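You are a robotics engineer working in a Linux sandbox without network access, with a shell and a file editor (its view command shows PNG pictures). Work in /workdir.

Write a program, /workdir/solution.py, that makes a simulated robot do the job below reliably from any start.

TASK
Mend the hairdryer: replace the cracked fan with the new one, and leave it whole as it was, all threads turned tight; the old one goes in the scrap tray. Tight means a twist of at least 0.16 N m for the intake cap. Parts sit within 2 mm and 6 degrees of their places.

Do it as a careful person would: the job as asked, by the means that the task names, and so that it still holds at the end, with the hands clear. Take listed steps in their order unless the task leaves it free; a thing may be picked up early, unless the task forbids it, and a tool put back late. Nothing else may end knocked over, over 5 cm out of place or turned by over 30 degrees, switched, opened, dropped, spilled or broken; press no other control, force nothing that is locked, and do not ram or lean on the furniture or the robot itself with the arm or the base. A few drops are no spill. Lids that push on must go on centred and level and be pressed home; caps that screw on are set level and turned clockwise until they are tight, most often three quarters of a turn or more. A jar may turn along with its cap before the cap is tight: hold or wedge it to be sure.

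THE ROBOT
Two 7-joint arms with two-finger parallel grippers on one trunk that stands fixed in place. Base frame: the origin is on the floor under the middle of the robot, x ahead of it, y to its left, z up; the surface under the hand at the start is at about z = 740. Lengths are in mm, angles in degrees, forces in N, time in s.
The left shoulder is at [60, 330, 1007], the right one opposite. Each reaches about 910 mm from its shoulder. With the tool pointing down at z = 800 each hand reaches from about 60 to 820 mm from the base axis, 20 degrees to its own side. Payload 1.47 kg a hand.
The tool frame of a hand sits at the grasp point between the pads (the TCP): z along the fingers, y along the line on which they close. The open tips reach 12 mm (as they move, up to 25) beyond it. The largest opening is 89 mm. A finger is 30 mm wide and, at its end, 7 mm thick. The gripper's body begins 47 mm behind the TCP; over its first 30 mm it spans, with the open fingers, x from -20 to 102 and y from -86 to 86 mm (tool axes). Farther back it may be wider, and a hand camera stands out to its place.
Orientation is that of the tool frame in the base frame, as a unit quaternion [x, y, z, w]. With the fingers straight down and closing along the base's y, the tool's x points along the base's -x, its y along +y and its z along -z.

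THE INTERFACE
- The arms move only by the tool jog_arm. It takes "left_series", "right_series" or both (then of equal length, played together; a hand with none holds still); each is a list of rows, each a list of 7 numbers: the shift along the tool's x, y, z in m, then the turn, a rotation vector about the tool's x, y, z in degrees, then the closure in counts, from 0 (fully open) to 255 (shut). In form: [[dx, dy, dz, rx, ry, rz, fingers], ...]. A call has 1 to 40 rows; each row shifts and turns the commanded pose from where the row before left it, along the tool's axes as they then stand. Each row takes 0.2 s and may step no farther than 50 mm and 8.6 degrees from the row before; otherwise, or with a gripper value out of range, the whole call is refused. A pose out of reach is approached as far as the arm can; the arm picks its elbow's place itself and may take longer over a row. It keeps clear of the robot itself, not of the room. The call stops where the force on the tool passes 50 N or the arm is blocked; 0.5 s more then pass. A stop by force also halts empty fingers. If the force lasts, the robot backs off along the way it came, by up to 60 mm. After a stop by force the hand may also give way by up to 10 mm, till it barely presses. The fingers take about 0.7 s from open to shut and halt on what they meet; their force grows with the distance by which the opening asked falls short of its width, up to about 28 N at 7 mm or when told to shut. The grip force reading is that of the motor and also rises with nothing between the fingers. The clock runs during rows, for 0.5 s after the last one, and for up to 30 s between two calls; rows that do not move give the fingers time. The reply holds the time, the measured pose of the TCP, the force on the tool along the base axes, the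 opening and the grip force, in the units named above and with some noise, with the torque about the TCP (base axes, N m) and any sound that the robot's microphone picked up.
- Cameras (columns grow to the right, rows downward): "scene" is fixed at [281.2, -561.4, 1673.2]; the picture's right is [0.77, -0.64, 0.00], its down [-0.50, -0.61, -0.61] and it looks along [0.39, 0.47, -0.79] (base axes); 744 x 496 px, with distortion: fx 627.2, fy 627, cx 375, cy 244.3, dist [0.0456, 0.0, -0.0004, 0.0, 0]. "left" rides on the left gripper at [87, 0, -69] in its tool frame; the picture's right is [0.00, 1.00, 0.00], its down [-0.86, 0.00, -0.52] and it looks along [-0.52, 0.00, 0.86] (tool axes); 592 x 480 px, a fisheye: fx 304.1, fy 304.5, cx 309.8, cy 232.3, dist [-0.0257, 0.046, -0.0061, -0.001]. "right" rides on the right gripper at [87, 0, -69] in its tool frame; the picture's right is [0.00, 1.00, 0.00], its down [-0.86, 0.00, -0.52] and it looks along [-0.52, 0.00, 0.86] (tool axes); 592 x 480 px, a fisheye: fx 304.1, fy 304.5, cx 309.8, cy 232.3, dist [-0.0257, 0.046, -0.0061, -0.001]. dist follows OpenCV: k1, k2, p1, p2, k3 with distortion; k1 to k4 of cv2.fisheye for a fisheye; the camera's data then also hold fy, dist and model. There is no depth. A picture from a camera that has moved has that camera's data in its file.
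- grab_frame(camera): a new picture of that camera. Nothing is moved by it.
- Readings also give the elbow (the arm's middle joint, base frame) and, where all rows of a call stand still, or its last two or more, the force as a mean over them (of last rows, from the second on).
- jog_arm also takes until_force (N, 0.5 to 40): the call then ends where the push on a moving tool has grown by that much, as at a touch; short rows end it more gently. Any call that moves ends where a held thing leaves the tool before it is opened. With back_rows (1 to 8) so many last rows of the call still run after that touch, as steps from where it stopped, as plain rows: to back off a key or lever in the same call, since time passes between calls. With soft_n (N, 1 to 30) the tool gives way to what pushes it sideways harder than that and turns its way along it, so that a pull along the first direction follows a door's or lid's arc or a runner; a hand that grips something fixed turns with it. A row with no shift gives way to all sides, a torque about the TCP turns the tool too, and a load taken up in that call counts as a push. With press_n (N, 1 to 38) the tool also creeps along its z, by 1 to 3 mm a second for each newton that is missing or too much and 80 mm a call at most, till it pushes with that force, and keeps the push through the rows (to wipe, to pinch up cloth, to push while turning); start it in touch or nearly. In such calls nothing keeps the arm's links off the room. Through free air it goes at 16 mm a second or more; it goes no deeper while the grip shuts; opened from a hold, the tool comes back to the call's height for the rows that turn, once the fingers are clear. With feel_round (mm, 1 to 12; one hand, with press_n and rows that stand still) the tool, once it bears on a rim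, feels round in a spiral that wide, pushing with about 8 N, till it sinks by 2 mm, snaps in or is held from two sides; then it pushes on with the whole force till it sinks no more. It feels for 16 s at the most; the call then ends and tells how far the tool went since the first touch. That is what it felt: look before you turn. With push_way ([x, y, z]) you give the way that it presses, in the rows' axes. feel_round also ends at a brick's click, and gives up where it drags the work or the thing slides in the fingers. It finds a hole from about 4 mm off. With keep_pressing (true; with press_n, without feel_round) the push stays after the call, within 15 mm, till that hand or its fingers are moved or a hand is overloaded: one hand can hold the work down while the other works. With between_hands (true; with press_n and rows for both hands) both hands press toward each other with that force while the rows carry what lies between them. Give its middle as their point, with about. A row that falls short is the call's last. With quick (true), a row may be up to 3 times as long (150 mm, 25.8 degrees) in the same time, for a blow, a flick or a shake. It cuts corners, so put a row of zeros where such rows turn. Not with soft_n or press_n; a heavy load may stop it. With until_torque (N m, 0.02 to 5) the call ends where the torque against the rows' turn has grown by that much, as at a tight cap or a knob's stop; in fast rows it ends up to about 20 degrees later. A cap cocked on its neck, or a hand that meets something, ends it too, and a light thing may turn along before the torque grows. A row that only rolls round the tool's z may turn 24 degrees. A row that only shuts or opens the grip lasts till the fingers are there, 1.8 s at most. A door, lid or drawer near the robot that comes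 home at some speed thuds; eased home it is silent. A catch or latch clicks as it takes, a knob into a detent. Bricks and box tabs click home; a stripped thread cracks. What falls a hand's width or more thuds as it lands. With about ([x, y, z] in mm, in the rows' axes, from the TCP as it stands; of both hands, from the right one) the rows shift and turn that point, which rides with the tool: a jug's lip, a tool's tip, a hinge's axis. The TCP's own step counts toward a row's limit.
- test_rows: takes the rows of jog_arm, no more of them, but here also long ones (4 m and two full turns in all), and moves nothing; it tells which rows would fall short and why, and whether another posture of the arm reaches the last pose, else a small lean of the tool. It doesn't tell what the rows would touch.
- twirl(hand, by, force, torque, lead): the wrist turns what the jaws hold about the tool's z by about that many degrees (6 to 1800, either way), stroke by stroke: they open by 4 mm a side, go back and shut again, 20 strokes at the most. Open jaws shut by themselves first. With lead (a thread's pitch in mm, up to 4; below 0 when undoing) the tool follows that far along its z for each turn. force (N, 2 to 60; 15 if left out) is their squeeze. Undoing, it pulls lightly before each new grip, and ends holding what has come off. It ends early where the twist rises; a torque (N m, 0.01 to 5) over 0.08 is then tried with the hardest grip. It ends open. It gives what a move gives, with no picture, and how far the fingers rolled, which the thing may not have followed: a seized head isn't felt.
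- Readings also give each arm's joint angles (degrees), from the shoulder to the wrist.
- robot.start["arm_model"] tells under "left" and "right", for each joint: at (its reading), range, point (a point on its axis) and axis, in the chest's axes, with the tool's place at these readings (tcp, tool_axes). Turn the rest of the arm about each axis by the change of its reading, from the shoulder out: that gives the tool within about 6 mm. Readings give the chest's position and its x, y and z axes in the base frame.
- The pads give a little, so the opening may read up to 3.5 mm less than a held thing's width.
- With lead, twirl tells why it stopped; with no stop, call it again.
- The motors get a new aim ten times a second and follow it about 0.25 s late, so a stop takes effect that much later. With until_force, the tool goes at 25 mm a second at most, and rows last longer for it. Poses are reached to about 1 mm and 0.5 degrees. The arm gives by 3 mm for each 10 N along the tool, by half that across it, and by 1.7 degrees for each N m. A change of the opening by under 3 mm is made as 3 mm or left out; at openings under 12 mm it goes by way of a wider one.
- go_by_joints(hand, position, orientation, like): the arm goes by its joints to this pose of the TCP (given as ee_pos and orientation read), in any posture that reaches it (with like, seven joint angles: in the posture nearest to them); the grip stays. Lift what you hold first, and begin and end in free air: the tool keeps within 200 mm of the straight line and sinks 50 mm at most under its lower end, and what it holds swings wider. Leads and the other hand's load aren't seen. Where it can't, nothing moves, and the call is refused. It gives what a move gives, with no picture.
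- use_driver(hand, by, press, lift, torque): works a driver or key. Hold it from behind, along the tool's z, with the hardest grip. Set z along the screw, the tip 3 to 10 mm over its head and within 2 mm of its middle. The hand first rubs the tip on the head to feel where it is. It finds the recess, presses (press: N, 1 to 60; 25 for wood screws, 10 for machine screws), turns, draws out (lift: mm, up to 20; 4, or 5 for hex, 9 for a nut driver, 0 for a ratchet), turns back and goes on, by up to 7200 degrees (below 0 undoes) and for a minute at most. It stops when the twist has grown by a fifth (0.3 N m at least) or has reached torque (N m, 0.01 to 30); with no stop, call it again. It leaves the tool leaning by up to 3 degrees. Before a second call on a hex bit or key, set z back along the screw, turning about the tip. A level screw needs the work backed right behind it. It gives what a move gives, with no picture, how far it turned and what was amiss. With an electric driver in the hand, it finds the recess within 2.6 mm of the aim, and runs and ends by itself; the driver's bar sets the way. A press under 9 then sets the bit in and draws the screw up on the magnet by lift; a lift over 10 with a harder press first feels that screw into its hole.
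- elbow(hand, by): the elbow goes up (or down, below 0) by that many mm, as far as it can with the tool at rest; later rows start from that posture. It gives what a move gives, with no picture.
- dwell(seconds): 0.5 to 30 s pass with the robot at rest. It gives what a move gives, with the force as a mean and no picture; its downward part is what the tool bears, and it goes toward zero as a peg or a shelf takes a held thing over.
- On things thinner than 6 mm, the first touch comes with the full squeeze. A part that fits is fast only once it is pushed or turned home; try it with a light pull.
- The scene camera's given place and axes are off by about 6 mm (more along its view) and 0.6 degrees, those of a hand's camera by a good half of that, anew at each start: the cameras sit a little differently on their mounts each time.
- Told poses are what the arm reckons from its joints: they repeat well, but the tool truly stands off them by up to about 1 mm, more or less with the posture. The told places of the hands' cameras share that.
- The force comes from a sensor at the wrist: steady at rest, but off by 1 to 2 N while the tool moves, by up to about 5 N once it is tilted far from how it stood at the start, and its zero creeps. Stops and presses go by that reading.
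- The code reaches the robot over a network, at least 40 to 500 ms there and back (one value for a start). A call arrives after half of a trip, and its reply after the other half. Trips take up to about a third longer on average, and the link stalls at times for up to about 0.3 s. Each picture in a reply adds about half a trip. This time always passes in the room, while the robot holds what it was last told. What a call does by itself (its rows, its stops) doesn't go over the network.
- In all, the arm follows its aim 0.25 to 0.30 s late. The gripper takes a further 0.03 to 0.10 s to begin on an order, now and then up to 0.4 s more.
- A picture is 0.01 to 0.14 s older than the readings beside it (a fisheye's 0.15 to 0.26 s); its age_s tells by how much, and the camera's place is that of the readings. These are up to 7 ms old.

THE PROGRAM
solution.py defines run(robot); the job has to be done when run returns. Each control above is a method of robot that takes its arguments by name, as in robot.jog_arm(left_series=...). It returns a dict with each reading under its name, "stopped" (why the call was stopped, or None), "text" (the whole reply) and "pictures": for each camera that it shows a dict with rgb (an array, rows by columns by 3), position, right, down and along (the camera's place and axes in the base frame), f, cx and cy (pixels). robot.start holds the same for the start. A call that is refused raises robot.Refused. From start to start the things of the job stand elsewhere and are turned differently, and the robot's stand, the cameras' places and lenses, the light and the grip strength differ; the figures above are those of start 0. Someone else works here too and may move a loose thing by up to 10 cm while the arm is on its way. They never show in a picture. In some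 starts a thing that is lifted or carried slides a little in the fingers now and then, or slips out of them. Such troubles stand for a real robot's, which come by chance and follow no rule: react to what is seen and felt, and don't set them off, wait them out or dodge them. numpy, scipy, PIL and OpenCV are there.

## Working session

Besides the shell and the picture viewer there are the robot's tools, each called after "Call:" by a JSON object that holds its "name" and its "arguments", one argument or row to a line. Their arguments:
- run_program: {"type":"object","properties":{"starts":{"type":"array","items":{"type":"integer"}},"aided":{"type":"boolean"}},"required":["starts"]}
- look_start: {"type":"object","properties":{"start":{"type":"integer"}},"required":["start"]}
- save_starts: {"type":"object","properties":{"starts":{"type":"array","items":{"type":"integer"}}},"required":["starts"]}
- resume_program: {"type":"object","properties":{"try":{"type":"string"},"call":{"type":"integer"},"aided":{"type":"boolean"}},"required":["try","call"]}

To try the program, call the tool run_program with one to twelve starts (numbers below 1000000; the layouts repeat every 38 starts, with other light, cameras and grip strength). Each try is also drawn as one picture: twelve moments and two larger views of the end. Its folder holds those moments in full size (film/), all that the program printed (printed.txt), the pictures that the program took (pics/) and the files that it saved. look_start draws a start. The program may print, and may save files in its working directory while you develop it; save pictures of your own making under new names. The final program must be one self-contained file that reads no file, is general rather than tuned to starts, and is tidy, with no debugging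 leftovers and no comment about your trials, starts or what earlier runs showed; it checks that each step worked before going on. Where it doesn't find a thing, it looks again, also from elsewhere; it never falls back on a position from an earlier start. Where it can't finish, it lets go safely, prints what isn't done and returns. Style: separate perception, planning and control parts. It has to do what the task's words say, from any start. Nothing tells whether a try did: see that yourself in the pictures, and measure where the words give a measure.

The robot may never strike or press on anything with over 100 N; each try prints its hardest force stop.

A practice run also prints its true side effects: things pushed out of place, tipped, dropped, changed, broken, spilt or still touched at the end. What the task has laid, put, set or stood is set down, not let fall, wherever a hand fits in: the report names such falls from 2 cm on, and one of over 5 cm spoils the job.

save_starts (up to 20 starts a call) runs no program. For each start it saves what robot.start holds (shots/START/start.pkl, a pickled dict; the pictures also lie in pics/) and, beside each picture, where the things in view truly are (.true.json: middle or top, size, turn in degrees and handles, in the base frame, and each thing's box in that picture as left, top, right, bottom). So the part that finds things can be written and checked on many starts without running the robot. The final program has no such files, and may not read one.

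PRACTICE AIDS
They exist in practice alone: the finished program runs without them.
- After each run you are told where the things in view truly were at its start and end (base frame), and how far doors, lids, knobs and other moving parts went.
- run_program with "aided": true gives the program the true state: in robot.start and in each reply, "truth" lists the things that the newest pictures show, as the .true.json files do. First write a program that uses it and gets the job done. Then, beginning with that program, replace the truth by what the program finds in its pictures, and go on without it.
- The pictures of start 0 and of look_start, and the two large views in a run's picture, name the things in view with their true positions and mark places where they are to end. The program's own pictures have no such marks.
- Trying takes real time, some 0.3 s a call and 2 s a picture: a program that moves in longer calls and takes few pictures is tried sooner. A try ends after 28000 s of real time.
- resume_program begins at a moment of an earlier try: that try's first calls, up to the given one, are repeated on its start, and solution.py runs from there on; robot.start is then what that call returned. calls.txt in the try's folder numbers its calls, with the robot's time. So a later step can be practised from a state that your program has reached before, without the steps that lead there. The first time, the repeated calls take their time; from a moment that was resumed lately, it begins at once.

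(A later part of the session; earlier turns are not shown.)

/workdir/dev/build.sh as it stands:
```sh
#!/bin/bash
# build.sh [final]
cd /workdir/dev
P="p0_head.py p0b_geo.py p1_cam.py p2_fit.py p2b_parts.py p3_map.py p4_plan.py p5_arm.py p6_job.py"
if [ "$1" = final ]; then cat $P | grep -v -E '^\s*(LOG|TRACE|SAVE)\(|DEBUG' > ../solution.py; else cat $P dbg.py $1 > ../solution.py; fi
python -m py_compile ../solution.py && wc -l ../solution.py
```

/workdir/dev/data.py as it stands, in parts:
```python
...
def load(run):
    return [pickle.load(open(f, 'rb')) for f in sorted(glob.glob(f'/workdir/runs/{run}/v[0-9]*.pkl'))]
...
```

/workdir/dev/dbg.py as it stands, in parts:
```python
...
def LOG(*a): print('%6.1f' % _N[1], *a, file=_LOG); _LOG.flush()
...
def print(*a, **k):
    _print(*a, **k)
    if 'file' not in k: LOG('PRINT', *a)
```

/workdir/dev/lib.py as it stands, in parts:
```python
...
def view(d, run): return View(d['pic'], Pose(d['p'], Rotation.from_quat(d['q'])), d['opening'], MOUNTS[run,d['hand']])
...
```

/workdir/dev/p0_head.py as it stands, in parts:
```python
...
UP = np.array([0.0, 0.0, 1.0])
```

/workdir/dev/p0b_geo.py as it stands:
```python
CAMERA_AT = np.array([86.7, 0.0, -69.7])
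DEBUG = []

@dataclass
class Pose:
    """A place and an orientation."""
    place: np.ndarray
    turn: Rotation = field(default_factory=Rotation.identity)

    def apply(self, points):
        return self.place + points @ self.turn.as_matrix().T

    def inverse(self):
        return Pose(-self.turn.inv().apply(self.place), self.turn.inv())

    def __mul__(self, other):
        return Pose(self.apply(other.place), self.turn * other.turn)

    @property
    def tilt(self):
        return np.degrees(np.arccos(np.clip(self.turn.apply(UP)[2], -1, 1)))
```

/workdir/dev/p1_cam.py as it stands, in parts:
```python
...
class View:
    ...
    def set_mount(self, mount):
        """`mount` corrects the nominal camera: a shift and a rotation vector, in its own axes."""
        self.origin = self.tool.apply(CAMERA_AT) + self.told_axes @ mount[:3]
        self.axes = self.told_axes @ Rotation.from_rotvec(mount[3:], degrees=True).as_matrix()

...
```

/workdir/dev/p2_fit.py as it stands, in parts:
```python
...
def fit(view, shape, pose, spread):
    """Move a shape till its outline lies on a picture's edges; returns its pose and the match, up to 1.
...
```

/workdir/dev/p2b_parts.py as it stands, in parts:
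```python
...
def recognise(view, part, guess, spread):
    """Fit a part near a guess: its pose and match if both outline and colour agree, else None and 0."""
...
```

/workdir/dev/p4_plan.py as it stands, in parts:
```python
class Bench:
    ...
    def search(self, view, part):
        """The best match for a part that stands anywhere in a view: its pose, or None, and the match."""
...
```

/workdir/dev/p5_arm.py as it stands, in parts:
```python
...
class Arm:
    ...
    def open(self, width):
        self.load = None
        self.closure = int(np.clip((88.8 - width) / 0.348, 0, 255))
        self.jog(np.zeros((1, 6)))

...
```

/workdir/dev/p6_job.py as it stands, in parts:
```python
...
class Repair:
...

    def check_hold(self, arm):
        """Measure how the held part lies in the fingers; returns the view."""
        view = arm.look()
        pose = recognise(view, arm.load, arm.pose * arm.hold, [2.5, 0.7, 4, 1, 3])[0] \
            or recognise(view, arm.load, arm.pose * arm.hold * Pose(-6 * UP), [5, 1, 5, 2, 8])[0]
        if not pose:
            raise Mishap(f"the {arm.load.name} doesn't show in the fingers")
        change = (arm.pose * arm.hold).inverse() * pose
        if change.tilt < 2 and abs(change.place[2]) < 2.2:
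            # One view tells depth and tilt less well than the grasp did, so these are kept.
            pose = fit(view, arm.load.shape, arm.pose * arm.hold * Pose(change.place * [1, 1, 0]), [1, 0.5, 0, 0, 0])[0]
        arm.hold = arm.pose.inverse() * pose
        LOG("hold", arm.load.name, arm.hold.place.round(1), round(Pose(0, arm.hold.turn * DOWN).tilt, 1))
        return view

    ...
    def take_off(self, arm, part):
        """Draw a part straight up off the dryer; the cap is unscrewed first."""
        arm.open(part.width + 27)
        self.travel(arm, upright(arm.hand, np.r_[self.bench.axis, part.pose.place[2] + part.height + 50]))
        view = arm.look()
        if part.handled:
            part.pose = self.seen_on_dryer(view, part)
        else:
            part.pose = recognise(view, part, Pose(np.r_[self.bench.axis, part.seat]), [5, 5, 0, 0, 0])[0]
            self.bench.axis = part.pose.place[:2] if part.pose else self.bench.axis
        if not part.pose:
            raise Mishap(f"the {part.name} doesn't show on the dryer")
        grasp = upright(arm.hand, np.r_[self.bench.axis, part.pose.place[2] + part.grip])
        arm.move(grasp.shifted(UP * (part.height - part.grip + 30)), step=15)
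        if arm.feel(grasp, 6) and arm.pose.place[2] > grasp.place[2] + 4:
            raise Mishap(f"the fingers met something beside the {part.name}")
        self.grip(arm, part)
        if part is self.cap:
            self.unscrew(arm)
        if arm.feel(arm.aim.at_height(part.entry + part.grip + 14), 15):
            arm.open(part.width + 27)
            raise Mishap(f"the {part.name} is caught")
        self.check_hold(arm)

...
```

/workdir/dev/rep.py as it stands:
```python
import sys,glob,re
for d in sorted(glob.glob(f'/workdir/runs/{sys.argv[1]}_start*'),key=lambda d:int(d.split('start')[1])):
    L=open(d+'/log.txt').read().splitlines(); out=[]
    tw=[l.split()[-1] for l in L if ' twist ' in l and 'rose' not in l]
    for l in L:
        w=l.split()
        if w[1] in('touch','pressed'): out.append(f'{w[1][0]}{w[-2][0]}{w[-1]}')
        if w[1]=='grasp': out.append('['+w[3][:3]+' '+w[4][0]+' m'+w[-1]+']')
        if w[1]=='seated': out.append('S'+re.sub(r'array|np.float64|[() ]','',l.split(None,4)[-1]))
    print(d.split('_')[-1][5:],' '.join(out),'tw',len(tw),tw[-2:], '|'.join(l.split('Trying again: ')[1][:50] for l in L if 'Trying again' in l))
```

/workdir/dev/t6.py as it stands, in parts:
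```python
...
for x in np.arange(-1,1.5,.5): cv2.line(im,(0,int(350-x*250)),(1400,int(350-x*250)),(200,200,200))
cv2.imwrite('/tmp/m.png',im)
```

View /workdir/runs/019_start54/film.png

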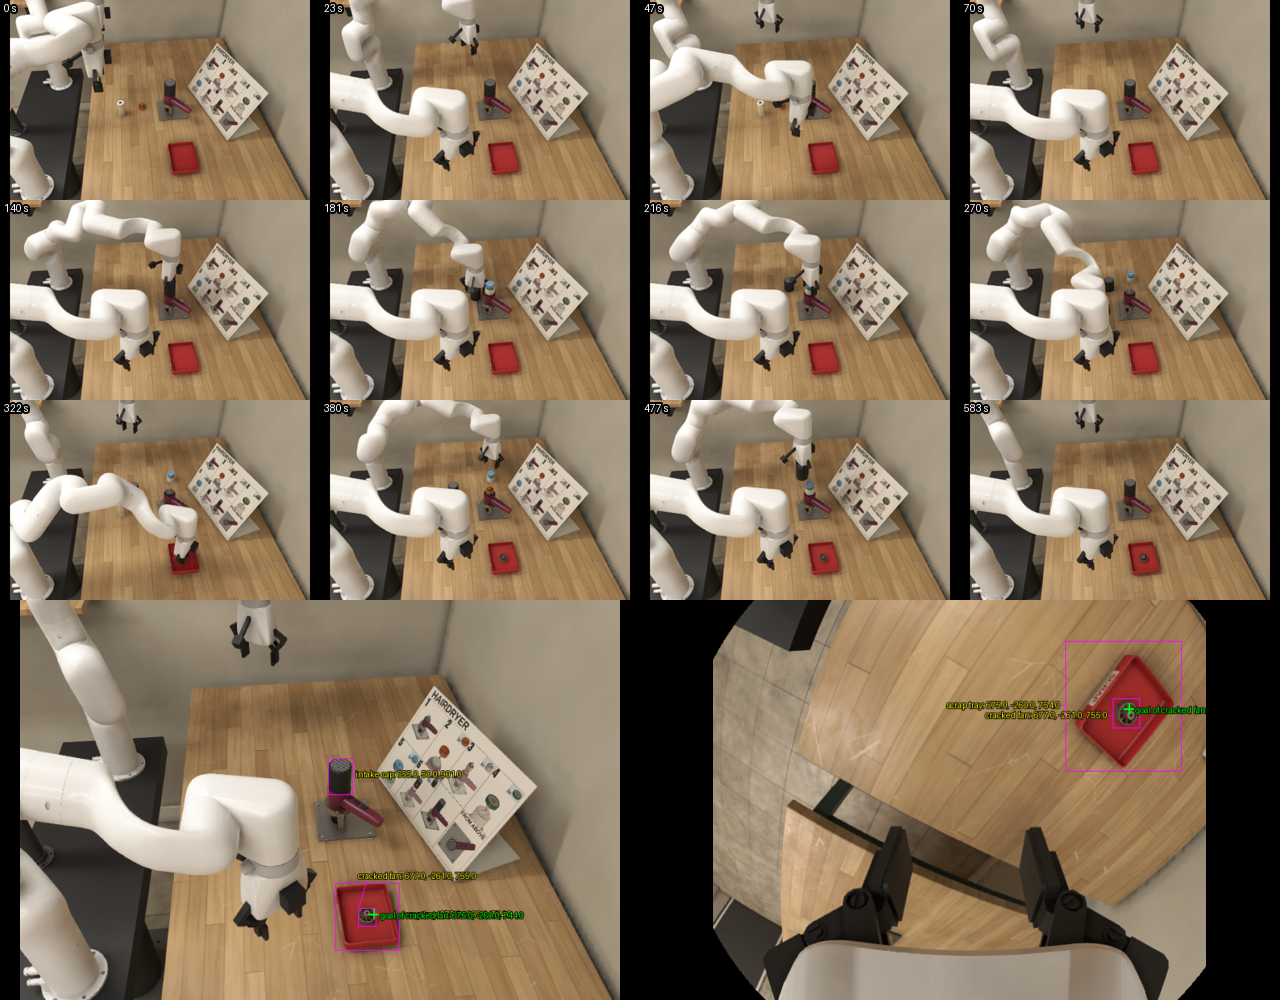

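```bash
cd /workdir/dev && ./build.sh
```

```text
1075 ../solution.py
```

Call:
{"name": "run_program", "arguments": {
  "starts": [62,63,64,65,66,67,68,69,70,71,72,73]
}}

```text
start 62: the program ran to its end; ended at 446 s after 169 calls; force stops 0; side effects: none; picture: runs/020_start62/film.png
truly, at the start (base frame, mm): new fan middle [625.0, 190.0, 751.0], turned 131.0 degrees; intake cap middle [605.0, 50.0, 901.0], turned -90.0 degrees; scrap top [625.0, -260.0, 744.0], turned -90.0 degrees; sediment cartridge middle [355.0, 50.0, 782.0], turned -101.0 degrees
truly, at the end (base frame, mm): intake cap middle [605.0, 50.0, 901.0], turned 88.0 degrees; cracked fan middle [631.0, -261.0, 755.0], turned -116.0 degrees; scrap top [625.0, -260.0, 744.0], turned -90.0 degrees; scrap tray middle [625.0, -260.0, 754.0], turned -90.0 degrees
The new fan is in, the cap is tight and the cracked fan is in the scrap tray.

start 63: the program ran to its end; ended at 463 s after 168 calls; force stops 0; side effects: none; picture: runs/020_start63/film.png
truly, at the start (base frame, mm): new fan middle [487.0, 159.0, 751.0], turned 54.0 degrees; intake cap middle [605.0, 50.0, 901.0], turned -90.0 degrees; scrap top [625.0, -260.0, 744.0], turned -90.0 degrees; sediment cartridge middle [355.0, 50.0, 782.0], turned -101.0 degrees
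truly, at the end (base frame, mm): intake cap middle [605.0, 50.0, 901.0], turned 88.0 degrees; cracked fan middle [630.0, -259.0, 755.0], turned -118.0 degrees; scrap top [625.0, -260.0, 744.0], turned -90.0 degrees; scrap tray middle [625.0, -260.0, 754.0], turned -90.0 degrees
The new fan is in, the cap is tight and the cracked fan is in the scrap tray.

start 64: the program ran to its end; ended at 442 s after 172 calls; force stops 0; side effects: none; picture: runs/020_start64/film.png
truly, at the start (base frame, mm): new fan middle [680.0, 147.0, 751.0], turned -62.0 degrees; intake cap middle [605.0, 50.0, 901.0], turned -90.0 degrees; scrap top [625.0, -260.0, 744.0], turned -90.0 degrees; sediment cartridge middle [355.0, 50.0, 782.0], turned -101.0 degrees
truly, at the end (base frame, mm): intake cap middle [605.0, 50.0, 901.0], turned 90.0 degrees; cracked fan middle [630.0, -260.0, 755.0], turned -118.0 degrees; scrap top [625.0, -260.0, 744.0], turned -90.0 degrees; scrap tray middle [625.0, -260.0, 754.0], turned -90.0 degrees
The new fan is in, the cap is tight and the cracked fan is in the scrap tray.

start 65: the program ran to its end; ended at 442 s after 176 calls; force stops 0; side effects: none; picture: runs/020_start65/film.png
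truly, at the start (base frame, mm): new fan middle [468.0, 205.0, 751.0], turned -62.0 degrees; intake cap middle [605.0, 0.0, 901.0], turned -90.0 degrees; scrap top [625.0, -310.0, 744.0], turned -90.0 degrees
truly, at the end (base frame, mm): intake cap middle [605.0, 0.0, 901.0], turned 91.0 degrees; cracked fan middle [628.0, -311.0, 755.0], turned -119.0 degrees; scrap top [625.0, -310.0, 744.0], turned -90.0 degrees; scrap tray middle [625.0, -310.0, 754.0], turned -90.0 degrees
The new fan is in, the cap is tight and the cracked fan is in the scrap tray.

start 66: the program ran to its end; ended at 463 s after 183 calls; force stops 0; side effects: none; picture: runs/020_start66/film.png
truly, at the start (base frame, mm): new fan middle [683.0, 68.0, 751.0], turned 170.0 degrees; intake cap middle [605.0, -50.0, 901.0], turned -90.0 degrees; scrap top [625.0, -360.0, 744.0], turned -90.0 degrees; sediment cartridge middle [355.0, -50.0, 782.0], turned -101.0 degrees
truly, at the end (base frame, mm): new fan middle [605.0, -50.0, 890.0], turned 81.0 degrees; fan guard middle [606.0, -50.0, 900.0], turned -90.0 degrees; lint screen middle [606.0, -50.0, 910.0], turned -89.0 degrees; air filter middle [606.0, -50.0, 922.0], turned -89.0 degrees; cracked fan middle [631.0, -362.0, 755.0], turned -106.0 degrees; scrap top [625.0, -360.0, 744.0], turned -90.0 degrees; scrap tray middle [625.0, -360.0, 754.0], turned -90.0 degrees
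The new fan is in, the cap is tight and the cracked fan is in the scrap tray.

start 67: the program ran to its end; ended at 460 s after 189 calls; force stops 0; side effects: none; picture: runs/020_start67/film.png
truly, at the start (base frame, mm): new fan middle [521.0, 67.0, 751.0], turned -46.0 degrees; intake cap middle [655.0, 50.0, 901.0], turned -90.0 degrees; scrap top [675.0, -260.0, 744.0], turned -90.0 degrees; sediment cartridge middle [405.0, 50.0, 782.0], turned -101.0 degrees
truly, at the end (base frame, mm): intake cap middle [655.0, 50.0, 901.0], turned 90.0 degrees; cracked fan middle [675.0, -260.0, 755.0], turned -131.0 degrees; scrap top [675.0, -260.0, 744.0], turned -90.0 degrees; scrap tray middle [675.0, -260.0, 754.0], turned -90.0 degrees
The new fan is in, the cap is tight and the cracked fan is in the scrap tray.

start 68: the program ran to its end; ended at 433 s after 172 calls; force stops 0; side effects: none; picture: runs/020_start68/film.png
truly, at the start (base frame, mm): new fan middle [628.0, 138.0, 751.0], turned -177.0 degrees; intake cap middle [605.0, 0.0, 901.0], turned -90.0 degrees; scrap top [625.0, -310.0, 744.0], turned -90.0 degrees; sediment cartridge middle [355.0, 0.0, 782.0], turned -101.0 degrees
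truly, at the end (base frame, mm): intake cap middle [605.0, 0.0, 901.0], turned 92.0 degrees; cracked fan middle [626.0, -310.0, 755.0], turned -104.0 degrees; scrap top [625.0, -310.0, 744.0], turned -90.0 degrees; scrap tray middle [625.0, -310.0, 754.0], turned -90.0 degrees
The new fan is in, the cap is tight and the cracked fan is in the scrap tray.

start 69: the program ran to its end; ended at 600 s after 246 calls; force stops 0; side effects: none; picture: runs/020_start69/film.png
truly, at the start (base frame, mm): new fan middle [597.0, 219.0, 751.0], turned -142.0 degrees; intake cap middle [655.0, 100.0, 901.0], turned -90.0 degrees; scrap top [675.0, -210.0, 744.0], turned -90.0 degrees; sediment cartridge middle [405.0, 100.0, 782.0], turned -101.0 degrees
truly, at the end (base frame, mm): intake cap middle [655.0, 100.0, 901.0], turned 84.0 degrees; cracked fan middle [679.0, -210.0, 755.0], turned -147.0 degrees; scrap top [675.0, -210.0, 744.0], turned -90.0 degrees; scrap tray middle [675.0, -210.0, 754.0], turned -90.0 degrees; sediment cartridge middle [405.0, 100.0, 782.0], turned -101.0 degrees
Trying again: the new fan doesn't sit home.
The new fan is in, the cap is tight and the cracked fan is in the scrap tray.

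start 70: the program ran to its end; ended at 448 s after 173 calls; force stops 0; side effects: none; picture: runs/020_start70/film.png
truly, at the start (base frame, mm): new fan middle [549.0, 228.0, 751.0], turned -172.0 degrees; intake cap middle [605.0, 50.0, 901.0], turned -90.0 degrees; scrap top [625.0, -260.0, 744.0], turned -90.0 degrees; sediment cartridge middle [355.0, 50.0, 782.0], turned -101.0 degrees
truly, at the end (base frame, mm): intake cap middle [605.0, 50.0, 901.0], turned 90.0 degrees; cracked fan middle [626.0, -260.0, 755.0], turned -117.0 degrees; scrap top [625.0, -260.0, 744.0], turned -90.0 degrees; scrap tray middle [625.0, -260.0, 754.0], turned -90.0 degrees
The new fan is in, the cap is tight and the cracked fan is in the scrap tray.

start 71: the program ran to its end; ended at 559 s after 227 calls; force stops 0; side effects: none; picture: runs/020_start71/film.png
truly, at the start (base frame, mm): new fan middle [622.0, 248.0, 751.0], turned 108.0 degrees; intake cap middle [655.0, 100.0, 901.0], turned -90.0 degrees; scrap top [675.0, -210.0, 744.0], turned -90.0 degrees; sediment cartridge middle [405.0, 100.0, 782.0], turned -101.0 degrees
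truly, at the end (base frame, mm): intake cap middle [655.0, 100.0, 901.0], turned 88.0 degrees; cracked fan middle [675.0, -210.0, 755.0], turned 107.0 degrees; scrap top [675.0, -210.0, 744.0], turned -90.0 degrees; scrap tray middle [675.0, -210.0, 754.0], turned -90.0 degrees; sediment cartridge middle [405.0, 100.0, 782.0], turned -101.0 degrees
Trying again: the new fan has moved.
The new fan is in, the cap is tight and the cracked fan is in the scrap tray.

start 72: the program ran to its end; ended at 546 s after 219 calls; force stops 0; side effects: none; picture: runs/020_start72/film.png
truly, at the start (base frame, mm): new fan middle [705.0, 285.0, 751.0], turned 171.0 degrees; intake cap middle [655.0, 50.0, 901.0], turned -90.0 degrees; scrap top [675.0, -260.0, 744.0], turned -90.0 degrees; sediment cartridge middle [405.0, 50.0, 782.0], turned -101.0 degrees
truly, at the end (base frame, mm): intake cap middle [655.0, 50.0, 901.0], turned 89.0 degrees; cracked fan middle [680.0, -261.0, 755.0], turned -147.0 degrees; scrap top [675.0, -260.0, 744.0], turned -90.0 degrees; scrap tray middle [675.0, -260.0, 754.0], turned -90.0 degrees
The new fan is in, the cap is tight and the cracked fan is in the scrap tray.

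start 73: the program ran to its end; ended at 504 s after 176 calls; force stops 0; side effects: none; picture: runs/020_start73/film.png
truly, at the start (base frame, mm): new fan middle [537.0, 201.0, 751.0], turned 68.0 degrees; intake cap middle [605.0, 0.0, 901.0], turned -90.0 degrees; scrap top [625.0, -310.0, 744.0], turned -90.0 degrees; sediment cartridge middle [355.0, 0.0, 782.0], turned -101.0 degrees
truly, at the end (base frame, mm): intake cap middle [605.0, 0.0, 901.0], turned 90.0 degrees; cracked fan middle [628.0, -309.0, 755.0], turned -119.0 degrees; scrap top [625.0, -310.0, 744.0], turned -90.0 degrees; scrap tray middle [625.0, -310.0, 754.0], turned -90.0 degrees
The new fan is in, the cap is tight and the cracked fan is in the scrap tray.
```

```bash
cd /workdir/dev && python rep.py 020 | cut -c1-330
```

```text
62 [fan l m20.0] tf-0.3 S[-1.7,-0.4,1.],0.5 [gua l m30.0] tg0.1 S[-0.9,-0.7,0.7],0.5 [cap l m30.0] tc0.5 S[-0.9,-1.1,1.7],0.5 tw 10 ['0.29', '0.44'] 
63 [fan l m30.0] tf0.3 S[-2.,-0.9,2.1],1.8 [gua l m30.0] tg-0.1 S[-0.6,-1.,1.8],0.4 [cap l m30.0] tc0.4 S[-1.1,-0.3,2.3],0.3 tw 8 ['0.32', '0.59'] 
64 [fan l m0.5] tf-0.0 S[-0.5,-0.6,1.],0.3 [gua l m30.0] tg0.0 S[-0.4,-0.7,2.2],0.4 [cap l m30.0] tc0.6 S[-0.8,-1.1,1.8],0.7 tw 9 ['0.33', '0.77'] 
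65 [fan l m30.0] tf19.4 pf13.4 pf-0.7 S[-1.6,-0.2,0.8],0.8 [gua l m30.0] tg0.4 S[-0.1,-0.2,0.7],0.0 [cap l m30.0] tc0.2 S[-0.7,-0.8,0.6],0.7 tw 9 ['0.29', '0.48'] 
66 [fan l m25.5] [fan r m30.0] tf-0.2 S[-0.4,0.1,-0.],1.3 [gua r m30.0] tg0.0 S[0.4,0.1,-0.6],0.4 [cap r m30.0] tc0.1 S[-0.5,0.5,-0.1],0.6 tw 9 ['0.33', '0.53'] 
67 [fan r m30.0] [fan l m18.2] tf0.2 S[-1.,-0.5,0.8],0.8 [gua l m30.0] tg-0.2 S[-0.5,-0.9,0.3],0.6 [cap l m30.0] tc0.3 S[-0.5,-0.3,-1.1],0.9 tw 8 ['0.3', '0.55'] 
68 [fan l m20.0] tf-0.3 S[-1.4,-0.7,1.],1.9 [gua l m30.0] tg-0.1 S[-1.6,-1.1,1.9],0.6 [cap l m30.0] tc-0.3 S[-0.8,-0.8,1.7],0.4 tw 10 ['0.31', '0.65'] 
69 [fan r m30.0] [fan l m18.2] tf19.8 pf14.4 pf0.3 S[-2.2,-0.8,3.1],1.0 tf23.0 pf23.0 pf2.8 pf2.3 S[-1.7,-0.6,2.7],1.6 [gua l m30.0] tg0.1 S[-1.1,-1.3,2.8],0.4 [cap l m30.0] tc0.7 S[-0.8,-0.8,2.1],0.6 tw 10 ['0.26', '0.4'] the new fan doesn't sit home.
70 [fan l m30.0] tf22.2 pf22.2 pf2.1 S[-1.5,-0.3,2.5],0.6 [gua l m30.0] tg0.2 S[-0.9,-0.2,2.4],0.8 [cap l m30.0] tc0.6 S[-1.5,-0.9,2.9],0.6 tw 9 ['0.29', '0.53'] 
71 [fan r m30.0] [fan l m30.0] [fan l m21.9] tf1.1 S[-1.3,-0.6,1.6],0.5 [gua l m30.0] tg-0.0 S[-1.3,-0.7,1.6],0.5 [cap l m30.0] tc0.2 S[-0.7,-0.7,1.4],0.5 tw 9 ['0.29', '0.45'] the new fan has moved.
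72 [fan r m30.0] [fan l m30.0] tf-0.1 S[-0.8,-0.7,1.1],0.1 [gua l m30.0] tg-0.1 S[-0.5,-0.6,1.1],0.7 [cap l m30.0] tc0.3 S[-0.9,-0.3,1.5],0.5 tw 8 ['0.3', '0.4'] 
73 [fan l m30.0] tf19.1 pf6.6 pf-0.5 S[-1.1,-0.1,2.],0.3 [gua l m30.0] tg-0.2 S[-0.5,-1.3,1.1],0.7 [cap l m30.0] tc0.1 S[-0.7,-0.6,1.5],0.7 tw 10 ['0.31', '0.54'] 
```

```bash
cd /workdir/runs && python - <<'E'
import glob,re
for d in sorted(glob.glob('01[89]_start*')+glob.glob('020_start*')):
    out=[];prev=None
    for l in open(d+'/log.txt'):
        m=re.match(r'\s*(\S+) hold (.*) \[(.*)\] (\S+)',l)
        if m:
            v=[float(x) for x in m[3].split()]; base=55 if 'cap' in m[2] else 26
            key=(m[2],round(v[2]))
            if (abs(v[2]-base)>1.6 or float(m[4])>1.5 or abs(v[0])>2.6) and key!=prev: out.append(f'{m[1]} {m[2][:3]} {v[0]},{v[1]},{v[2]-base:.1f} t{m[4]}')
            prev=key
    if out: print(d[9:],' | '.join(out[:7]))
E
```

```text
38 1040.7 int -2.5,0.7,2.8 t1.0 | 1361.4 int -3.0,1.1,0.0 t1.2
39 684.5 int 2.7,1.0,0.0 t0.7 | 2043.6 int -1.6,0.2,4.1 t0.4 | 3010.7 int -1.2,0.3,6.4 t0.6 | 3336.2 int -0.8,0.5,2.4 t0.3
40 397.7 fan -1.5,-0.0,1.2 t2.8 | 1035.0 int -0.9,-0.1,2.2 t0.3 | 1651.0 int -0.8,-0.6,10.7 t0.9
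41 1912.7 int -0.8,0.6,2.4 t0.1
43 692.3 int -1.5,0.8,-3.0 t0.8 | 1727.0 int -1.4,-0.0,-3.1 t1.0 | 2718.9 int -0.7,0.0,-2.6 t0.9 | 3393.9 int -1.4,0.6,-2.4 t0.3
44 2776.3 int 0.3,0.1,2.3 t1.7
45 661.0 int -2.5,0.9,2.5 t0.9 | 3232.7 int -1.8,1.2,3.0 t1.0
46 1093.2 int -1.5,0.2,5.2 t0.4 | 1764.6 int -1.6,0.2,2.2 t0.6 | 2086.4 int -0.4,0.5,7.2 t0.2 | 2397.9 int -0.8,0.5,4.0 t0.3 | 2693.3 int -1.6,0.2,5.4 t1.1 | 3066.8 int -0.9,0.5,2.4 t0.2
47 414.6 fan -0.4,0.5,1.8 t0.1 | 1098.4 int -1.5,0.9,2.3 t0.3
49 249.2 new 3.1,0.6,6.3 t24.0 | 644.1 int 0.1,0.6,3.0 t0.8 | 2453.8 int -0.7,0.7,2.7 t0.6
50 380.5 fan -1.2,1.5,1.6 t0.1
52 134.5 int -2.8,0.0,0.0 t0.3
53 297.9 cra -0.4,0.4,1.1 t2.5 | 365.4 fan -0.8,0.7,1.8 t0.1
65 149.6 int -2.7,0.9,7.9 t2.2 | 312.0 fan -0.5,0.7,5.9 t6.7
68 149.6 int -2.3,0.8,4.5 t0.5
69 195.6 int -0.6,0.2,-2.3 t0.6 | 275.6 cra 1.1,0.3,-2.0 t1.0
70 182.3 fan 1.0,0.4,-2.9 t0.6 | 269.2 new 1.3,0.3,-2.9 t0.8
71 371.8 new 0.8,0.6,1.1 t2.2
73 345.4 fan -1.3,0.5,1.6 t0.1
```

```bash
cd /workdir/runs && python - <<'E'
import glob,re,numpy as np
rows=[]
for d in sorted(glob.glob('01[89]_start*')+glob.glob('020_start*')):
    L=open(d+'/log.txt').read()
    m=re.search(r'motor \[(.*?)\] \[(.*?)\] (\S+)',L)
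    mo=np.array([float(x) for x in m[1].split()])[:2]; ax=np.array([float(x) for x in m[2].split()])
    tr=np.array([605 if mo[0]<630 else 655, round(mo[1]/50)*50])
    S=np.array([[float(x) for x in s.split(',')] for s in re.findall(r'seated .*?array\(\[(.*?)\]',L)[:3]]).mean(0)
    t=re.search(r'touch new fan (\S+)',L)[1]
    rows.append(np.r_[mo-tr,ax-tr,S,float(t)])
    print(d[9:],(mo-tr).round(1),(ax-tr).round(1),S.round(1),t,m[3])
R=np.array(rows); print(R.mean(0).round(2),R.std(0).round(2)); print(np.corrcoef(R[:,0],R[:,6])[0,1],np.polyfit(R[:,6],R[:,0],1))
E
```

```text
38 [ 0.5 -0.4] [ 0.4 -0.2] [-1.   0.5  0.4] 0.1 0.44
39 [0.6 0.8] [-0.5  0.6] [-0.5 -0.2  1. ] 19.0 0.44
40 [0.  0.2] [-0.1  0. ] [-0.6 -0.3  0.5] 18.9 0.44
41 [0.4 0.4] [0.5 0.4] [-1.2 -0.2  1.2] 19.2 0.4
42 [0.6 1.2] [0.1 1.3] [-0.6  0.4  1.2] 0.1 0.41
43 [0.2 0.7] [-0.4  0.2] [-1.  -0.4  1.4] 0.0 0.42
44 [-1.2  0.5] [-0.9  0.4] [ 0.  -0.4  0.6] 0.1 0.41
45 [-0.4  1.7] [-0.1 -0.2] [ 0.1 -0.4 -0.1] 0.2 0.42
46 [0.5 0.5] [0.5 0.6] [-0.8 -0.6  1.4] -0.2 0.45
47 [-0.2  0.5] [-0.4  0.1] [ 0.  -0.4  0.3] 0.1 0.39
48 [0.1 0.4] [0.  0.3] [-0.8 -0.5  1.2] 0.3 0.44
49 [0.2 0.5] [-0.1  0.6] [0.  0.  0.7] 0.2 0.43
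50 [-0.2  1.6] [-0.5  1.1] [-0.5 -1.1 -0.3] -1.2 0.43
51 [0.4 1. ] [0.5 0.3] [-0.1 -0.7  1.3] 0.2 0.38
52 [1.5 0.6] [1.2 0.5] [-1.1 -0.9  2.2] 0.1 0.42
53 [0.2 0.6] [0.1 0.2] [-0.5 -0.6  1. ] -0.0 0.46
54 [-0.1  0.4] [-0.3  0.3] [-0.7 -0.6  1. ] -0.1 0.52
55 [0.3 1. ] [0. 0.] [-0.6 -0.2  0.5] -0.1 0.38
56 [0.5 0.5] [0.6 0.4] [-1.  -0.6  0.9] 19.3 0.47
57 [1.  1.7] [0.8 1.4] [-0.8 -0.9  1.2] -0.2 0.47
58 [0.2 0.4] [0.4 0.2] [-0.7 -0.7  1.3] 0.1 0.42
59 [0.6 1.1] [0.5 0.8] [-0.6 -0.5  1.5] 19.3 0.44
60 [0.6 0.4] [1.5 0.5] [-0.7 -0.8  0.7] 0.0 0.47
61 [-0.1  0.9] [-0.3  0.1] [-0.4 -0.8  0.7] 0.2 0.41
62 [0.4 1.4] [-0.4  1. ] [-1.2 -0.7  1.1] -0.3 0.39
63 [0.7 0.3] [ 0.5 -0.9] [-1.2 -0.7  2.1] 0.3 0.48
64 [ 1.3 -0.1] [0.4 0.1] [-0.6 -0.8  1.7] -0.0 0.47
65 [0.4 1.1] [1. 1.] [-0.8 -0.4  0.7] 19.4 0.52
66 [-0.4  1.9] [-0.8  2.2] [-0.2  0.2 -0.2] -0.2 0.45
67 [-0.3  0.1] [-0.6 -0.2] [-0.7 -0.6  0. ] 0.2 0.43
68 [0.2 1.2] [-0.5 -0.2] [-1.3 -0.9  1.5] -0.3 0.45
69 [ 0.9 -1.2] [ 0.9 -1.2] [-1.7 -0.9  2.9] 19.8 0.5
70 [ 1.2 -1.1] [-0.7 -0.9] [-1.3 -0.5  2.6] 22.2 0.49
71 [0.6 1.2] [0.5 0.9] [-1.1 -0.7  1.5] 1.1 0.45
72 [0.6 0.7] [0.4 0.6] [-0.7 -0.5  1.2] -0.1 0.46
73 [0.1 0.4] [1.7 0.2] [-0.8 -0.7  1.5] 19.1 0.48
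[ 0.33  0.64  0.16  0.35 -0.71 -0.5   1.07  4.91] [0.52 0.67 0.63 0.64 0.41 0.36 0.71 8.49]
0.7085732252099454 [ 0.51715075 -0.22131133]
```

```bash
cd /workdir/dev && cat > ed.py <<'E'
def sub(f,a,b,n=1):
    s=open(f).read(); assert s.count(a)>=1,(f,a); s=s.replace(a,b) if n==0 else s.replace(a,b,n); open(f,'w').write(s)
E
python - <<'E'
from ed import sub
sub('p6_job.py','''        else:
            part.pose = recognise(view, part, Pose(np.r_[self.bench.axis, part.seat]), [5, 5, 0, 0, 0])[0]
            self.bench.axis = part.pose.place[:2] if part.pose else self.bench.axis
''','''        else:
            part.pose = self.take_bearings(arm, view, part)
''')
sub('p6_job.py','''    def check_hold(self, arm):''','''    def take_bearings(self, arm, view, part):
        """Refine the camera's height and the dryer's axis on a part that is still in its seat; returns its pose."""
        pose = recognise(view, part, Pose(np.r_[self.bench.axis, part.seat]), [5, 5, 0, 0, 0])[0]
        if pose:
            seen = fit(view, part.shape, pose, [1, 1, 1.5, 0, 0])[0]
            arm.mount[:3] += 0.5 * np.clip(part.seat - seen.place[2], -3, 3) * UP @ view.told_axes
            LOG("bearings", part.name, (seen.place - pose.place).round(1))
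            view.set_mount(arm.mount)
            pose = fit(view, part.shape, pose, [1, 1, 0, 0, 0])[0]
            self.bench.axis = pose.place[:2]
        return pose

    def check_hold(self, arm):''')
E
cat > rep.py <<'E'
import sys,glob,re
import numpy as np
for d in sorted(glob.glob(f'/workdir/runs/{sys.argv[1]}_start*'),key=lambda d:int(d.split('start')[1])):
    T=open(d+'/log.txt').read(); L=T.splitlines(); out=[]
    tw=[l.split()[-1] for l in L if ' twist ' in l and 'rose' not in l]
    for l in L:
        w=l.split()
        if w[1] in('touch','pressed') and (abs(float(w[-1]))>1 or w[1]=='pressed'): out.append(f'{w[1][0]}{w[-2][0]}{float(w[-1]):.0f}')
        if w[1]=='grasp' and float(w[-1])<10: out.append('['+w[3][:3]+' m'+w[-1]+']')
    S=[s.split(',')[2].strip() for s in re.findall(r'seated .*?array\(\[(.*?)\]',T)]
    print(d.split('_')[-1][5:],' '.join(out),'S',*S,'tw',len(tw),*tw[-1:])
E
./build.sh
```

```text
1086 ../solution.py
```

Call:
{"name": "run_program", "arguments": {
  "starts": [74,75,76,77,78,79,80,81,82,83,84,85]
}}

```text
start 74: the program ran to its end; ended at 528 s after 231 calls; force stops 0; side effects: none; picture: runs/021_start74/film.png
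truly, at the start (base frame, mm): new fan middle [481.0, 182.0, 751.0], turned 158.0 degrees; intake cap middle [655.0, 50.0, 901.0], turned -90.0 degrees; scrap top [675.0, -260.0, 744.0], turned -90.0 degrees; sediment cartridge middle [405.0, 50.0, 782.0], turned -101.0 degrees
truly, at the end (base frame, mm): intake cap middle [655.0, 50.0, 901.0], turned 93.0 degrees; cracked fan middle [680.0, -258.0, 755.0], turned -13.0 degrees; scrap top [675.0, -260.0, 744.0], turned -90.0 degrees; scrap tray middle [675.0, -260.0, 754.0], turned -90.0 degrees
Trying again: the cracked fan has moved.
The new fan is in, the cap is tight and the cracked fan is in the scrap tray.

start 75: the program ran to its end; ended at 441 s after 174 calls; force stops 0; side effects: none; picture: runs/021_start75/film.png
truly, at the start (base frame, mm): new fan middle [509.0, 206.0, 751.0], turned 125.0 degrees; intake cap middle [605.0, 50.0, 901.0], turned -90.0 degrees; scrap top [625.0, -260.0, 744.0], turned -90.0 degrees; sediment cartridge middle [355.0, 50.0, 782.0], turned -101.0 degrees
truly, at the end (base frame, mm): intake cap middle [605.0, 50.0, 901.0], turned 89.0 degrees; cracked fan middle [630.0, -260.0, 755.0], turned -118.0 degrees; scrap top [625.0, -260.0, 744.0], turned -90.0 degrees; scrap tray middle [625.0, -260.0, 754.0], turned -90.0 degrees
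The new fan is in, the cap is tight and the cracked fan is in the scrap tray.

start 76: the program ran to its end; ended at 441 s after 167 calls; force stops 0; side effects: none; picture: runs/021_start76/film.png
truly, at the start (base frame, mm): new fan middle [567.0, 68.0, 751.0], turned 18.0 degrees; intake cap middle [655.0, -50.0, 901.0], turned -90.0 degrees; scrap top [675.0, -360.0, 744.0], turned -90.0 degrees; sediment cartridge middle [405.0, -50.0, 782.0], turned -101.0 degrees
truly, at the end (base frame, mm): new fan middle [655.0, -50.0, 890.0], turned 21.0 degrees; intake cap middle [655.0, -50.0, 901.0], turned -91.0 degrees; cracked fan middle [680.0, -364.0, 755.0], turned -119.0 degrees; scrap top [675.0, -360.0, 744.0], turned -90.0 degrees; scrap tray middle [675.0, -360.0, 754.0], turned -90.0 degrees
The new fan is in, the cap is tight and the cracked fan is in the scrap tray.

start 77: the program ran to its end; ended at 458 s after 176 calls; force stops 0; side effects: none; picture: runs/021_start77/film.png
truly, at the start (base frame, mm): new fan middle [686.0, 171.0, 751.0], turned 172.0 degrees; intake cap middle [605.0, 50.0, 901.0], turned -90.0 degrees; scrap top [625.0, -260.0, 744.0], turned -90.0 degrees; sediment cartridge middle [355.0, 50.0, 782.0], turned -101.0 degrees
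truly, at the end (base frame, mm): intake cap middle [605.0, 50.0, 901.0], turned 90.0 degrees; cracked fan middle [628.0, -261.0, 755.0], turned -115.0 degrees; scrap top [625.0, -260.0, 744.0], turned -90.0 degrees; scrap tray middle [625.0, -260.0, 754.0], turned -90.0 degrees
The new fan is in, the cap is tight and the cracked fan is in the scrap tray.

start 78: the program ran to its end; ended at 525 s after 212 calls; force stops 0; side effects: none; picture: runs/021_start78/film.png
truly, at the start (base frame, mm): new fan middle [524.0, 99.0, 751.0], turned 132.0 degrees; intake cap middle [655.0, 100.0, 901.0], turned -90.0 degrees; scrap top [675.0, -210.0, 744.0], turned -90.0 degrees; sediment cartridge middle [405.0, 100.0, 782.0], turned -101.0 degrees
truly, at the end (base frame, mm): intake cap middle [655.0, 100.0, 901.0], turned 89.0 degrees; cracked fan middle [680.0, -210.0, 755.0], turned 125.0 degrees; scrap top [675.0, -210.0, 744.0], turned -90.0 degrees; scrap tray middle [675.0, -210.0, 754.0], turned -90.0 degrees; sediment cartridge middle [405.0, 100.0, 782.0], turned -101.0 degrees
The new fan is in, the cap is tight and the cracked fan is in the scrap tray.

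start 79: the program ran to its end; ended at 505 s after 216 calls; force stops 0; side effects: none; picture: runs/021_start79/film.png
truly, at the start (base frame, mm): new fan middle [552.0, 177.0, 751.0], turned -26.0 degrees; intake cap middle [655.0, 100.0, 901.0], turned -90.0 degrees; scrap top [675.0, -210.0, 744.0], turned -90.0 degrees; sediment cartridge middle [405.0, 100.0, 782.0], turned -101.0 degrees
truly, at the end (base frame, mm): intake cap middle [655.0, 100.0, 901.0], turned 88.0 degrees; cracked fan middle [679.0, -209.0, 755.0], turned 125.0 degrees; scrap top [675.0, -210.0, 744.0], turned -90.0 degrees; scrap tray middle [675.0, -210.0, 754.0], turned -90.0 degrees; sediment cartridge middle [405.0, 100.0, 782.0], turned -101.0 degrees
The new fan is in, the cap is tight and the cracked fan is in the scrap tray.

start 80: the program ran to its end; ended at 426 s after 167 calls; force stops 0; side effects: none; picture: runs/021_start80/film.png
truly, at the start (base frame, mm): new fan middle [506.0, 72.0, 751.0], turned -85.0 degrees; intake cap middle [655.0, -50.0, 901.0], turned -90.0 degrees; scrap top [675.0, -360.0, 744.0], turned -90.0 degrees; sediment cartridge middle [405.0, -50.0, 782.0], turned -101.0 degrees
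truly, at the end (base frame, mm): new fan middle [655.0, -50.0, 890.0], turned -101.0 degrees; intake cap middle [655.0, -50.0, 901.0], turned -91.0 degrees; cracked fan middle [680.0, -360.0, 755.0], turned -104.0 degrees; scrap top [675.0, -360.0, 744.0], turned -90.0 degrees; scrap tray middle [675.0, -360.0, 754.0], turned -90.0 degrees
The new fan is in, the cap is tight and the cracked fan is in the scrap tray.

start 81: the program ran to its end; ended at 465 s after 170 calls; force stops 0; side effects: none; picture: runs/021_start81/film.png
truly, at the start (base frame, mm): new fan middle [595.0, 208.0, 751.0], turned -23.0 degrees; intake cap middle [605.0, 50.0, 901.0], turned -90.0 degrees; scrap top [625.0, -260.0, 744.0], turned -90.0 degrees; sediment cartridge middle [355.0, 50.0, 782.0], turned -101.0 degrees
truly, at the end (base frame, mm): intake cap middle [605.0, 50.0, 901.0], turned 89.0 degrees; cracked fan middle [629.0, -261.0, 755.0], turned -108.0 degrees; scrap top [625.0, -260.0, 744.0], turned -90.0 degrees; scrap tray middle [625.0, -260.0, 754.0], turned -90.0 degrees
The new fan is in, the cap is tight and the cracked fan is in the scrap tray.

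start 82: the program ran to its end; ended at 435 s after 181 calls; force stops 0; side effects: none; picture: runs/021_start82/film.png
truly, at the start (base frame, mm): new fan middle [584.0, 357.0, 751.0], turned -61.0 degrees; intake cap middle [655.0, 150.0, 901.0], turned -90.0 degrees; scrap top [675.0, -160.0, 744.0], turned -90.0 degrees; sediment cartridge middle [405.0, 150.0, 782.0], turned -101.0 degrees
truly, at the end (base frame, mm): intake cap middle [655.0, 150.0, 901.0], turned 90.0 degrees; cracked fan middle [679.0, -161.0, 755.0], turned -133.0 degrees; scrap top [675.0, -160.0, 744.0], turned -90.0 degrees; sediment cartridge middle [405.0, 150.0, 782.0], turned -101.0 degrees; scrap tray middle [675.0, -160.0, 754.0], turned -90.0 degrees
The new fan is in, the cap is tight and the cracked fan is in the scrap tray.

start 83: the program ran to its end; ended at 433 s after 172 calls; force stops 0; side effects: none; picture: runs/021_start83/film.png
truly, at the start (base frame, mm): new fan middle [642.0, 198.0, 751.0], turned 118.0 degrees; intake cap middle [605.0, 0.0, 901.0], turned -90.0 degrees; scrap top [625.0, -310.0, 744.0], turned -90.0 degrees; sediment cartridge middle [355.0, 0.0, 782.0], turned -101.0 degrees
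truly, at the end (base frame, mm): intake cap middle [605.0, 0.0, 901.0], turned 90.0 degrees; cracked fan middle [629.0, -310.0, 755.0], turned -104.0 degrees; scrap top [625.0, -310.0, 744.0], turned -90.0 degrees; scrap tray middle [625.0, -310.0, 754.0], turned -90.0 degrees
The new fan is in, the cap is tight and the cracked fan is in the scrap tray.

start 84: the program ran to its end; ended at 609 s after 219 calls; force stops 0; side effects: none; picture: runs/021_start84/film.png
truly, at the start (base frame, mm): new fan middle [527.0, 229.0, 751.0], turned 138.0 degrees; intake cap middle [655.0, 100.0, 901.0], turned -90.0 degrees; scrap top [675.0, -210.0, 744.0], turned -90.0 degrees; sediment cartridge middle [405.0, 100.0, 782.0], turned -101.0 degrees
truly, at the end (base frame, mm): intake cap middle [655.0, 100.0, 901.0], turned 83.0 degrees; cracked fan middle [681.0, -208.0, 755.0], turned 113.0 degrees; scrap top [675.0, -210.0, 744.0], turned -90.0 degrees; scrap tray middle [675.0, -210.0, 754.0], turned -90.0 degrees; sediment cartridge middle [405.0, 100.0, 782.0], turned -101.0 degrees
The new fan is in, the cap is tight and the cracked fan is in the scrap tray.

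start 85: the program ran to its end; ended at 577 s after 214 calls; force stops 0; side effects: none; picture: runs/021_start85/film.png
truly, at the start (base frame, mm): new fan middle [639.0, 241.0, 751.0], turned -157.0 degrees; intake cap middle [655.0, 100.0, 901.0], turned -90.0 degrees; scrap top [675.0, -210.0, 744.0], turned -90.0 degrees; sediment cartridge middle [405.0, 100.0, 782.0], turned -101.0 degrees
truly, at the end (base frame, mm): intake cap middle [655.0, 100.0, 901.0], turned 90.0 degrees; cracked fan middle [679.0, -210.0, 755.0], turned -147.0 degrees; scrap top [675.0, -210.0, 744.0], turned -90.0 degrees; scrap tray middle [675.0, -210.0, 754.0], turned -90.0 degrees; sediment cartridge middle [405.0, 100.0, 782.0], turned -101.0 degrees
The new fan is in, the cap is tight and the cracked fan is in the scrap tray.
```

```bash
cd /workdir/dev && python rep.py 021 | cut -c1-330
```

```text
74 tf19 pf7 pf-0 S 0.4 0.6 1.5 tw 4 0.35
75 tf19 pf13 pf-0 S -0.2 -0.1 0.6 tw 9 0.46
76  S 0.5 0.3 1.1 tw 7 0.51
77 tf20 pf13 pf-0 S -0.6 -0.3 0.5 tw 8 0.34
78  S 1. 0.9 0.7 tw 8 0.35
79  S 1.4 1.2 0.8 tw 9 0.34
80  S 0.9 0.4 0.4 tw 10 0.53
81  S 1. 0.4 0.9 tw 9 0.44
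82  S 0.8 0.5 0.7 tw 3 0.34
83 tf19 pf13 pf-1 S 0.2 0.1 -0.2 tw 8 0.89
84  S 1.1 0.8 1.1 tw 8 0.36
85 tf20 pf10 pf-0 S 1.1 0.5 0.7 tw 7 0.42
```

```bash
cd /workdir && ls shots | head -3; ls shots/0 shots/0/pics 2>/dev/null | head; cat shots/0/pics/*scene*.true.json | python -c "
import json,sys
d=json.load(sys.stdin)
for t in (d if isinstance(d,list) else d.get('things',d)): print(t if isinstance(d,list) else t)
" | cut -c1-420; ls runs/021_start76/pics | head -5; grep -v "pic " runs/021_start76/log.txt | cut -c1-170 | sed -n 1,22p
```

```text
0
1
10
shots/0:
pics
start.pkl

shots/0/pics:
000_left.json
000_left.png
000_left.true.json
000_right.json
000_right.png
{'name': 'new fan', 'centre': [567.0, 68.0, 751.0], 'size': [38.0, 38.0, 22.0], 'yaw': 18.0, 'tilt': 0, 'foot_top_z': [740.0, 762.0], 'box': [268, 250, 291, 271]}
{'name': 'intake cap', 'centre': [655.0, -50.0, 901.0], 'size': [57.0, 57.0, 72.0], 'yaw': -90.0, 'tilt': 0, 'foot_top_z': [865.0, 937.0], 'box': [337, 195, 374, 250]}
{'name': 'scrap', 'top': [675.0, -360.0, 744.0], 'size': [144.0, 114.0], 'yaw': -90.0}
{'name': 'sediment cartridge', 'centre': [405.0, -50.0, 782.0], 'size': [36.0, 36.0, 85.0], 'yaw': -101.0, 'tilt': 0, 'foot_top_z': [740.0, 825.0], 'box': [216, 325, 249, 371]}
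000_left.json
000_left.png
000_right.json
000_right.png
000_scene.json
  58.5 DONE find the dryer, the tray and the new fan
  73.5 bearings intake cap [-0.8  0.3  1.3]
 142.2     r other {'force': 30, 'by': -900, 'lead': -3} [655.9 -50.8 931.4] o 56.8 F [0.1, 0.3, -0.3] Mz -0.01 it has come off its thread and is still held 
 149.0 hold intake cap [-0.2  0.7 55. ] 0.6
 155.9 hold intake cap [-0.   0.8 55. ] 0.6
 160.4     r jog {'until_force': 3} [ 525.1 -214.9  795.4] o 56.8 F [-0.1, 0.1, 0.4] Mz 0.0 stopped in row 7 (right hand): touch 
 160.4 set down intake cap [ 525.6 -214.8  740.4]
 164.3 DONE unscrew the intake cap
 171.3 bearings fan guard [-0.1  0.   0.1]
 186.3 hold fan guard [-0.7  0.6 26. ] 0.1
 195.5 hold fan guard [-0.7  0.7 26. ] 0.1
 199.8     r jog {'until_force': 3} [ 474.  -420.1  766.2] o 46.9 F [0.1, 0.5, 0.2] Mz 0.0 stopped in row 7 (right hand): touch 
 199.8 set down fan guard [ 474.9 -420.3  740.2]
 203.6 DONE lift off the guard with its filters
 213.2 bearings cracked fan [ 0.4 -0.2 -0.6]
 224.8 hold cracked fan [-0.8  0.4 26.2] 0.2
 232.0 hold cracked fan [-0.8  0.3 26.2] 0.2
 236.8     r jog {'until_force': 3} [ 680.1 -364.5  770.3] o 37.2 F [0.3, 0.3, 0.4] Mz 0.0 stopped in row 7 (right hand): touch 
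 236.8 set down cracked fan [ 680.8 -364.8  744.1]
 240.3 DONE put the cracked fan in the scrap tray
 240.3 grasp new fan right [566.   70.3 740. ] yaw -22 merit 29.1
 262.2 hold new fan [-0.6  0.6 26.6] 0.1
```

```bash
cd /workdir/dev && grep -E "pic |DONE" ../runs/021_start76/log.txt | awk '{printf "%s ", ($2=="pic"? $3 : "|")}'; cat > pm.py <<'E'
import sys,pickle,numpy as np,cv2
# pm.py rundir n1 n2 ... [crop]
d='/workdir/runs/'+sys.argv[1]; crop='crop' in sys.argv
ims=[]
for n in [a for a in sys.argv[2:] if a.isdigit()]:
    im=pickle.load(open(f'{d}/v{int(n):03d}.pkl','rb'))['pic']['rgb'].copy()
    if crop: im=cv2.resize(im[150:390,190:430],None,fx=1.7,fy=1.7,interpolation=cv2.INTER_CUBIC)
    else: im=cv2.resize(im,None,fx=.7,fy=.7,interpolation=cv2.INTER_AREA)
    cv2.putText(im,n,(5,20),0,.7,(255,255,0),2); ims.append(im)
while len(ims)%3 and len(ims)>3: ims.append(ims[0]*0)
cv2.imwrite('/tmp/m.png',np.vstack([np.hstack(ims[i:i+3]) for i in range(0,len(ims),3)])[...,::-1])
E
N=$(ls ../runs/021_start76/v*.pkl | wc -l); python pm.py 021_start76 9 13 17 $N $((N-7)) $((N-14)) crop
```

```text
1 2 3 4 5 6 7 8 | 9 10 11 12 | 13 14 15 16 | 17 18 19 20 | 21 22 23 24 25 26 27 | 28 29 30 31 32 33 34 | 35 36 37 38 39 40 41 | 
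```

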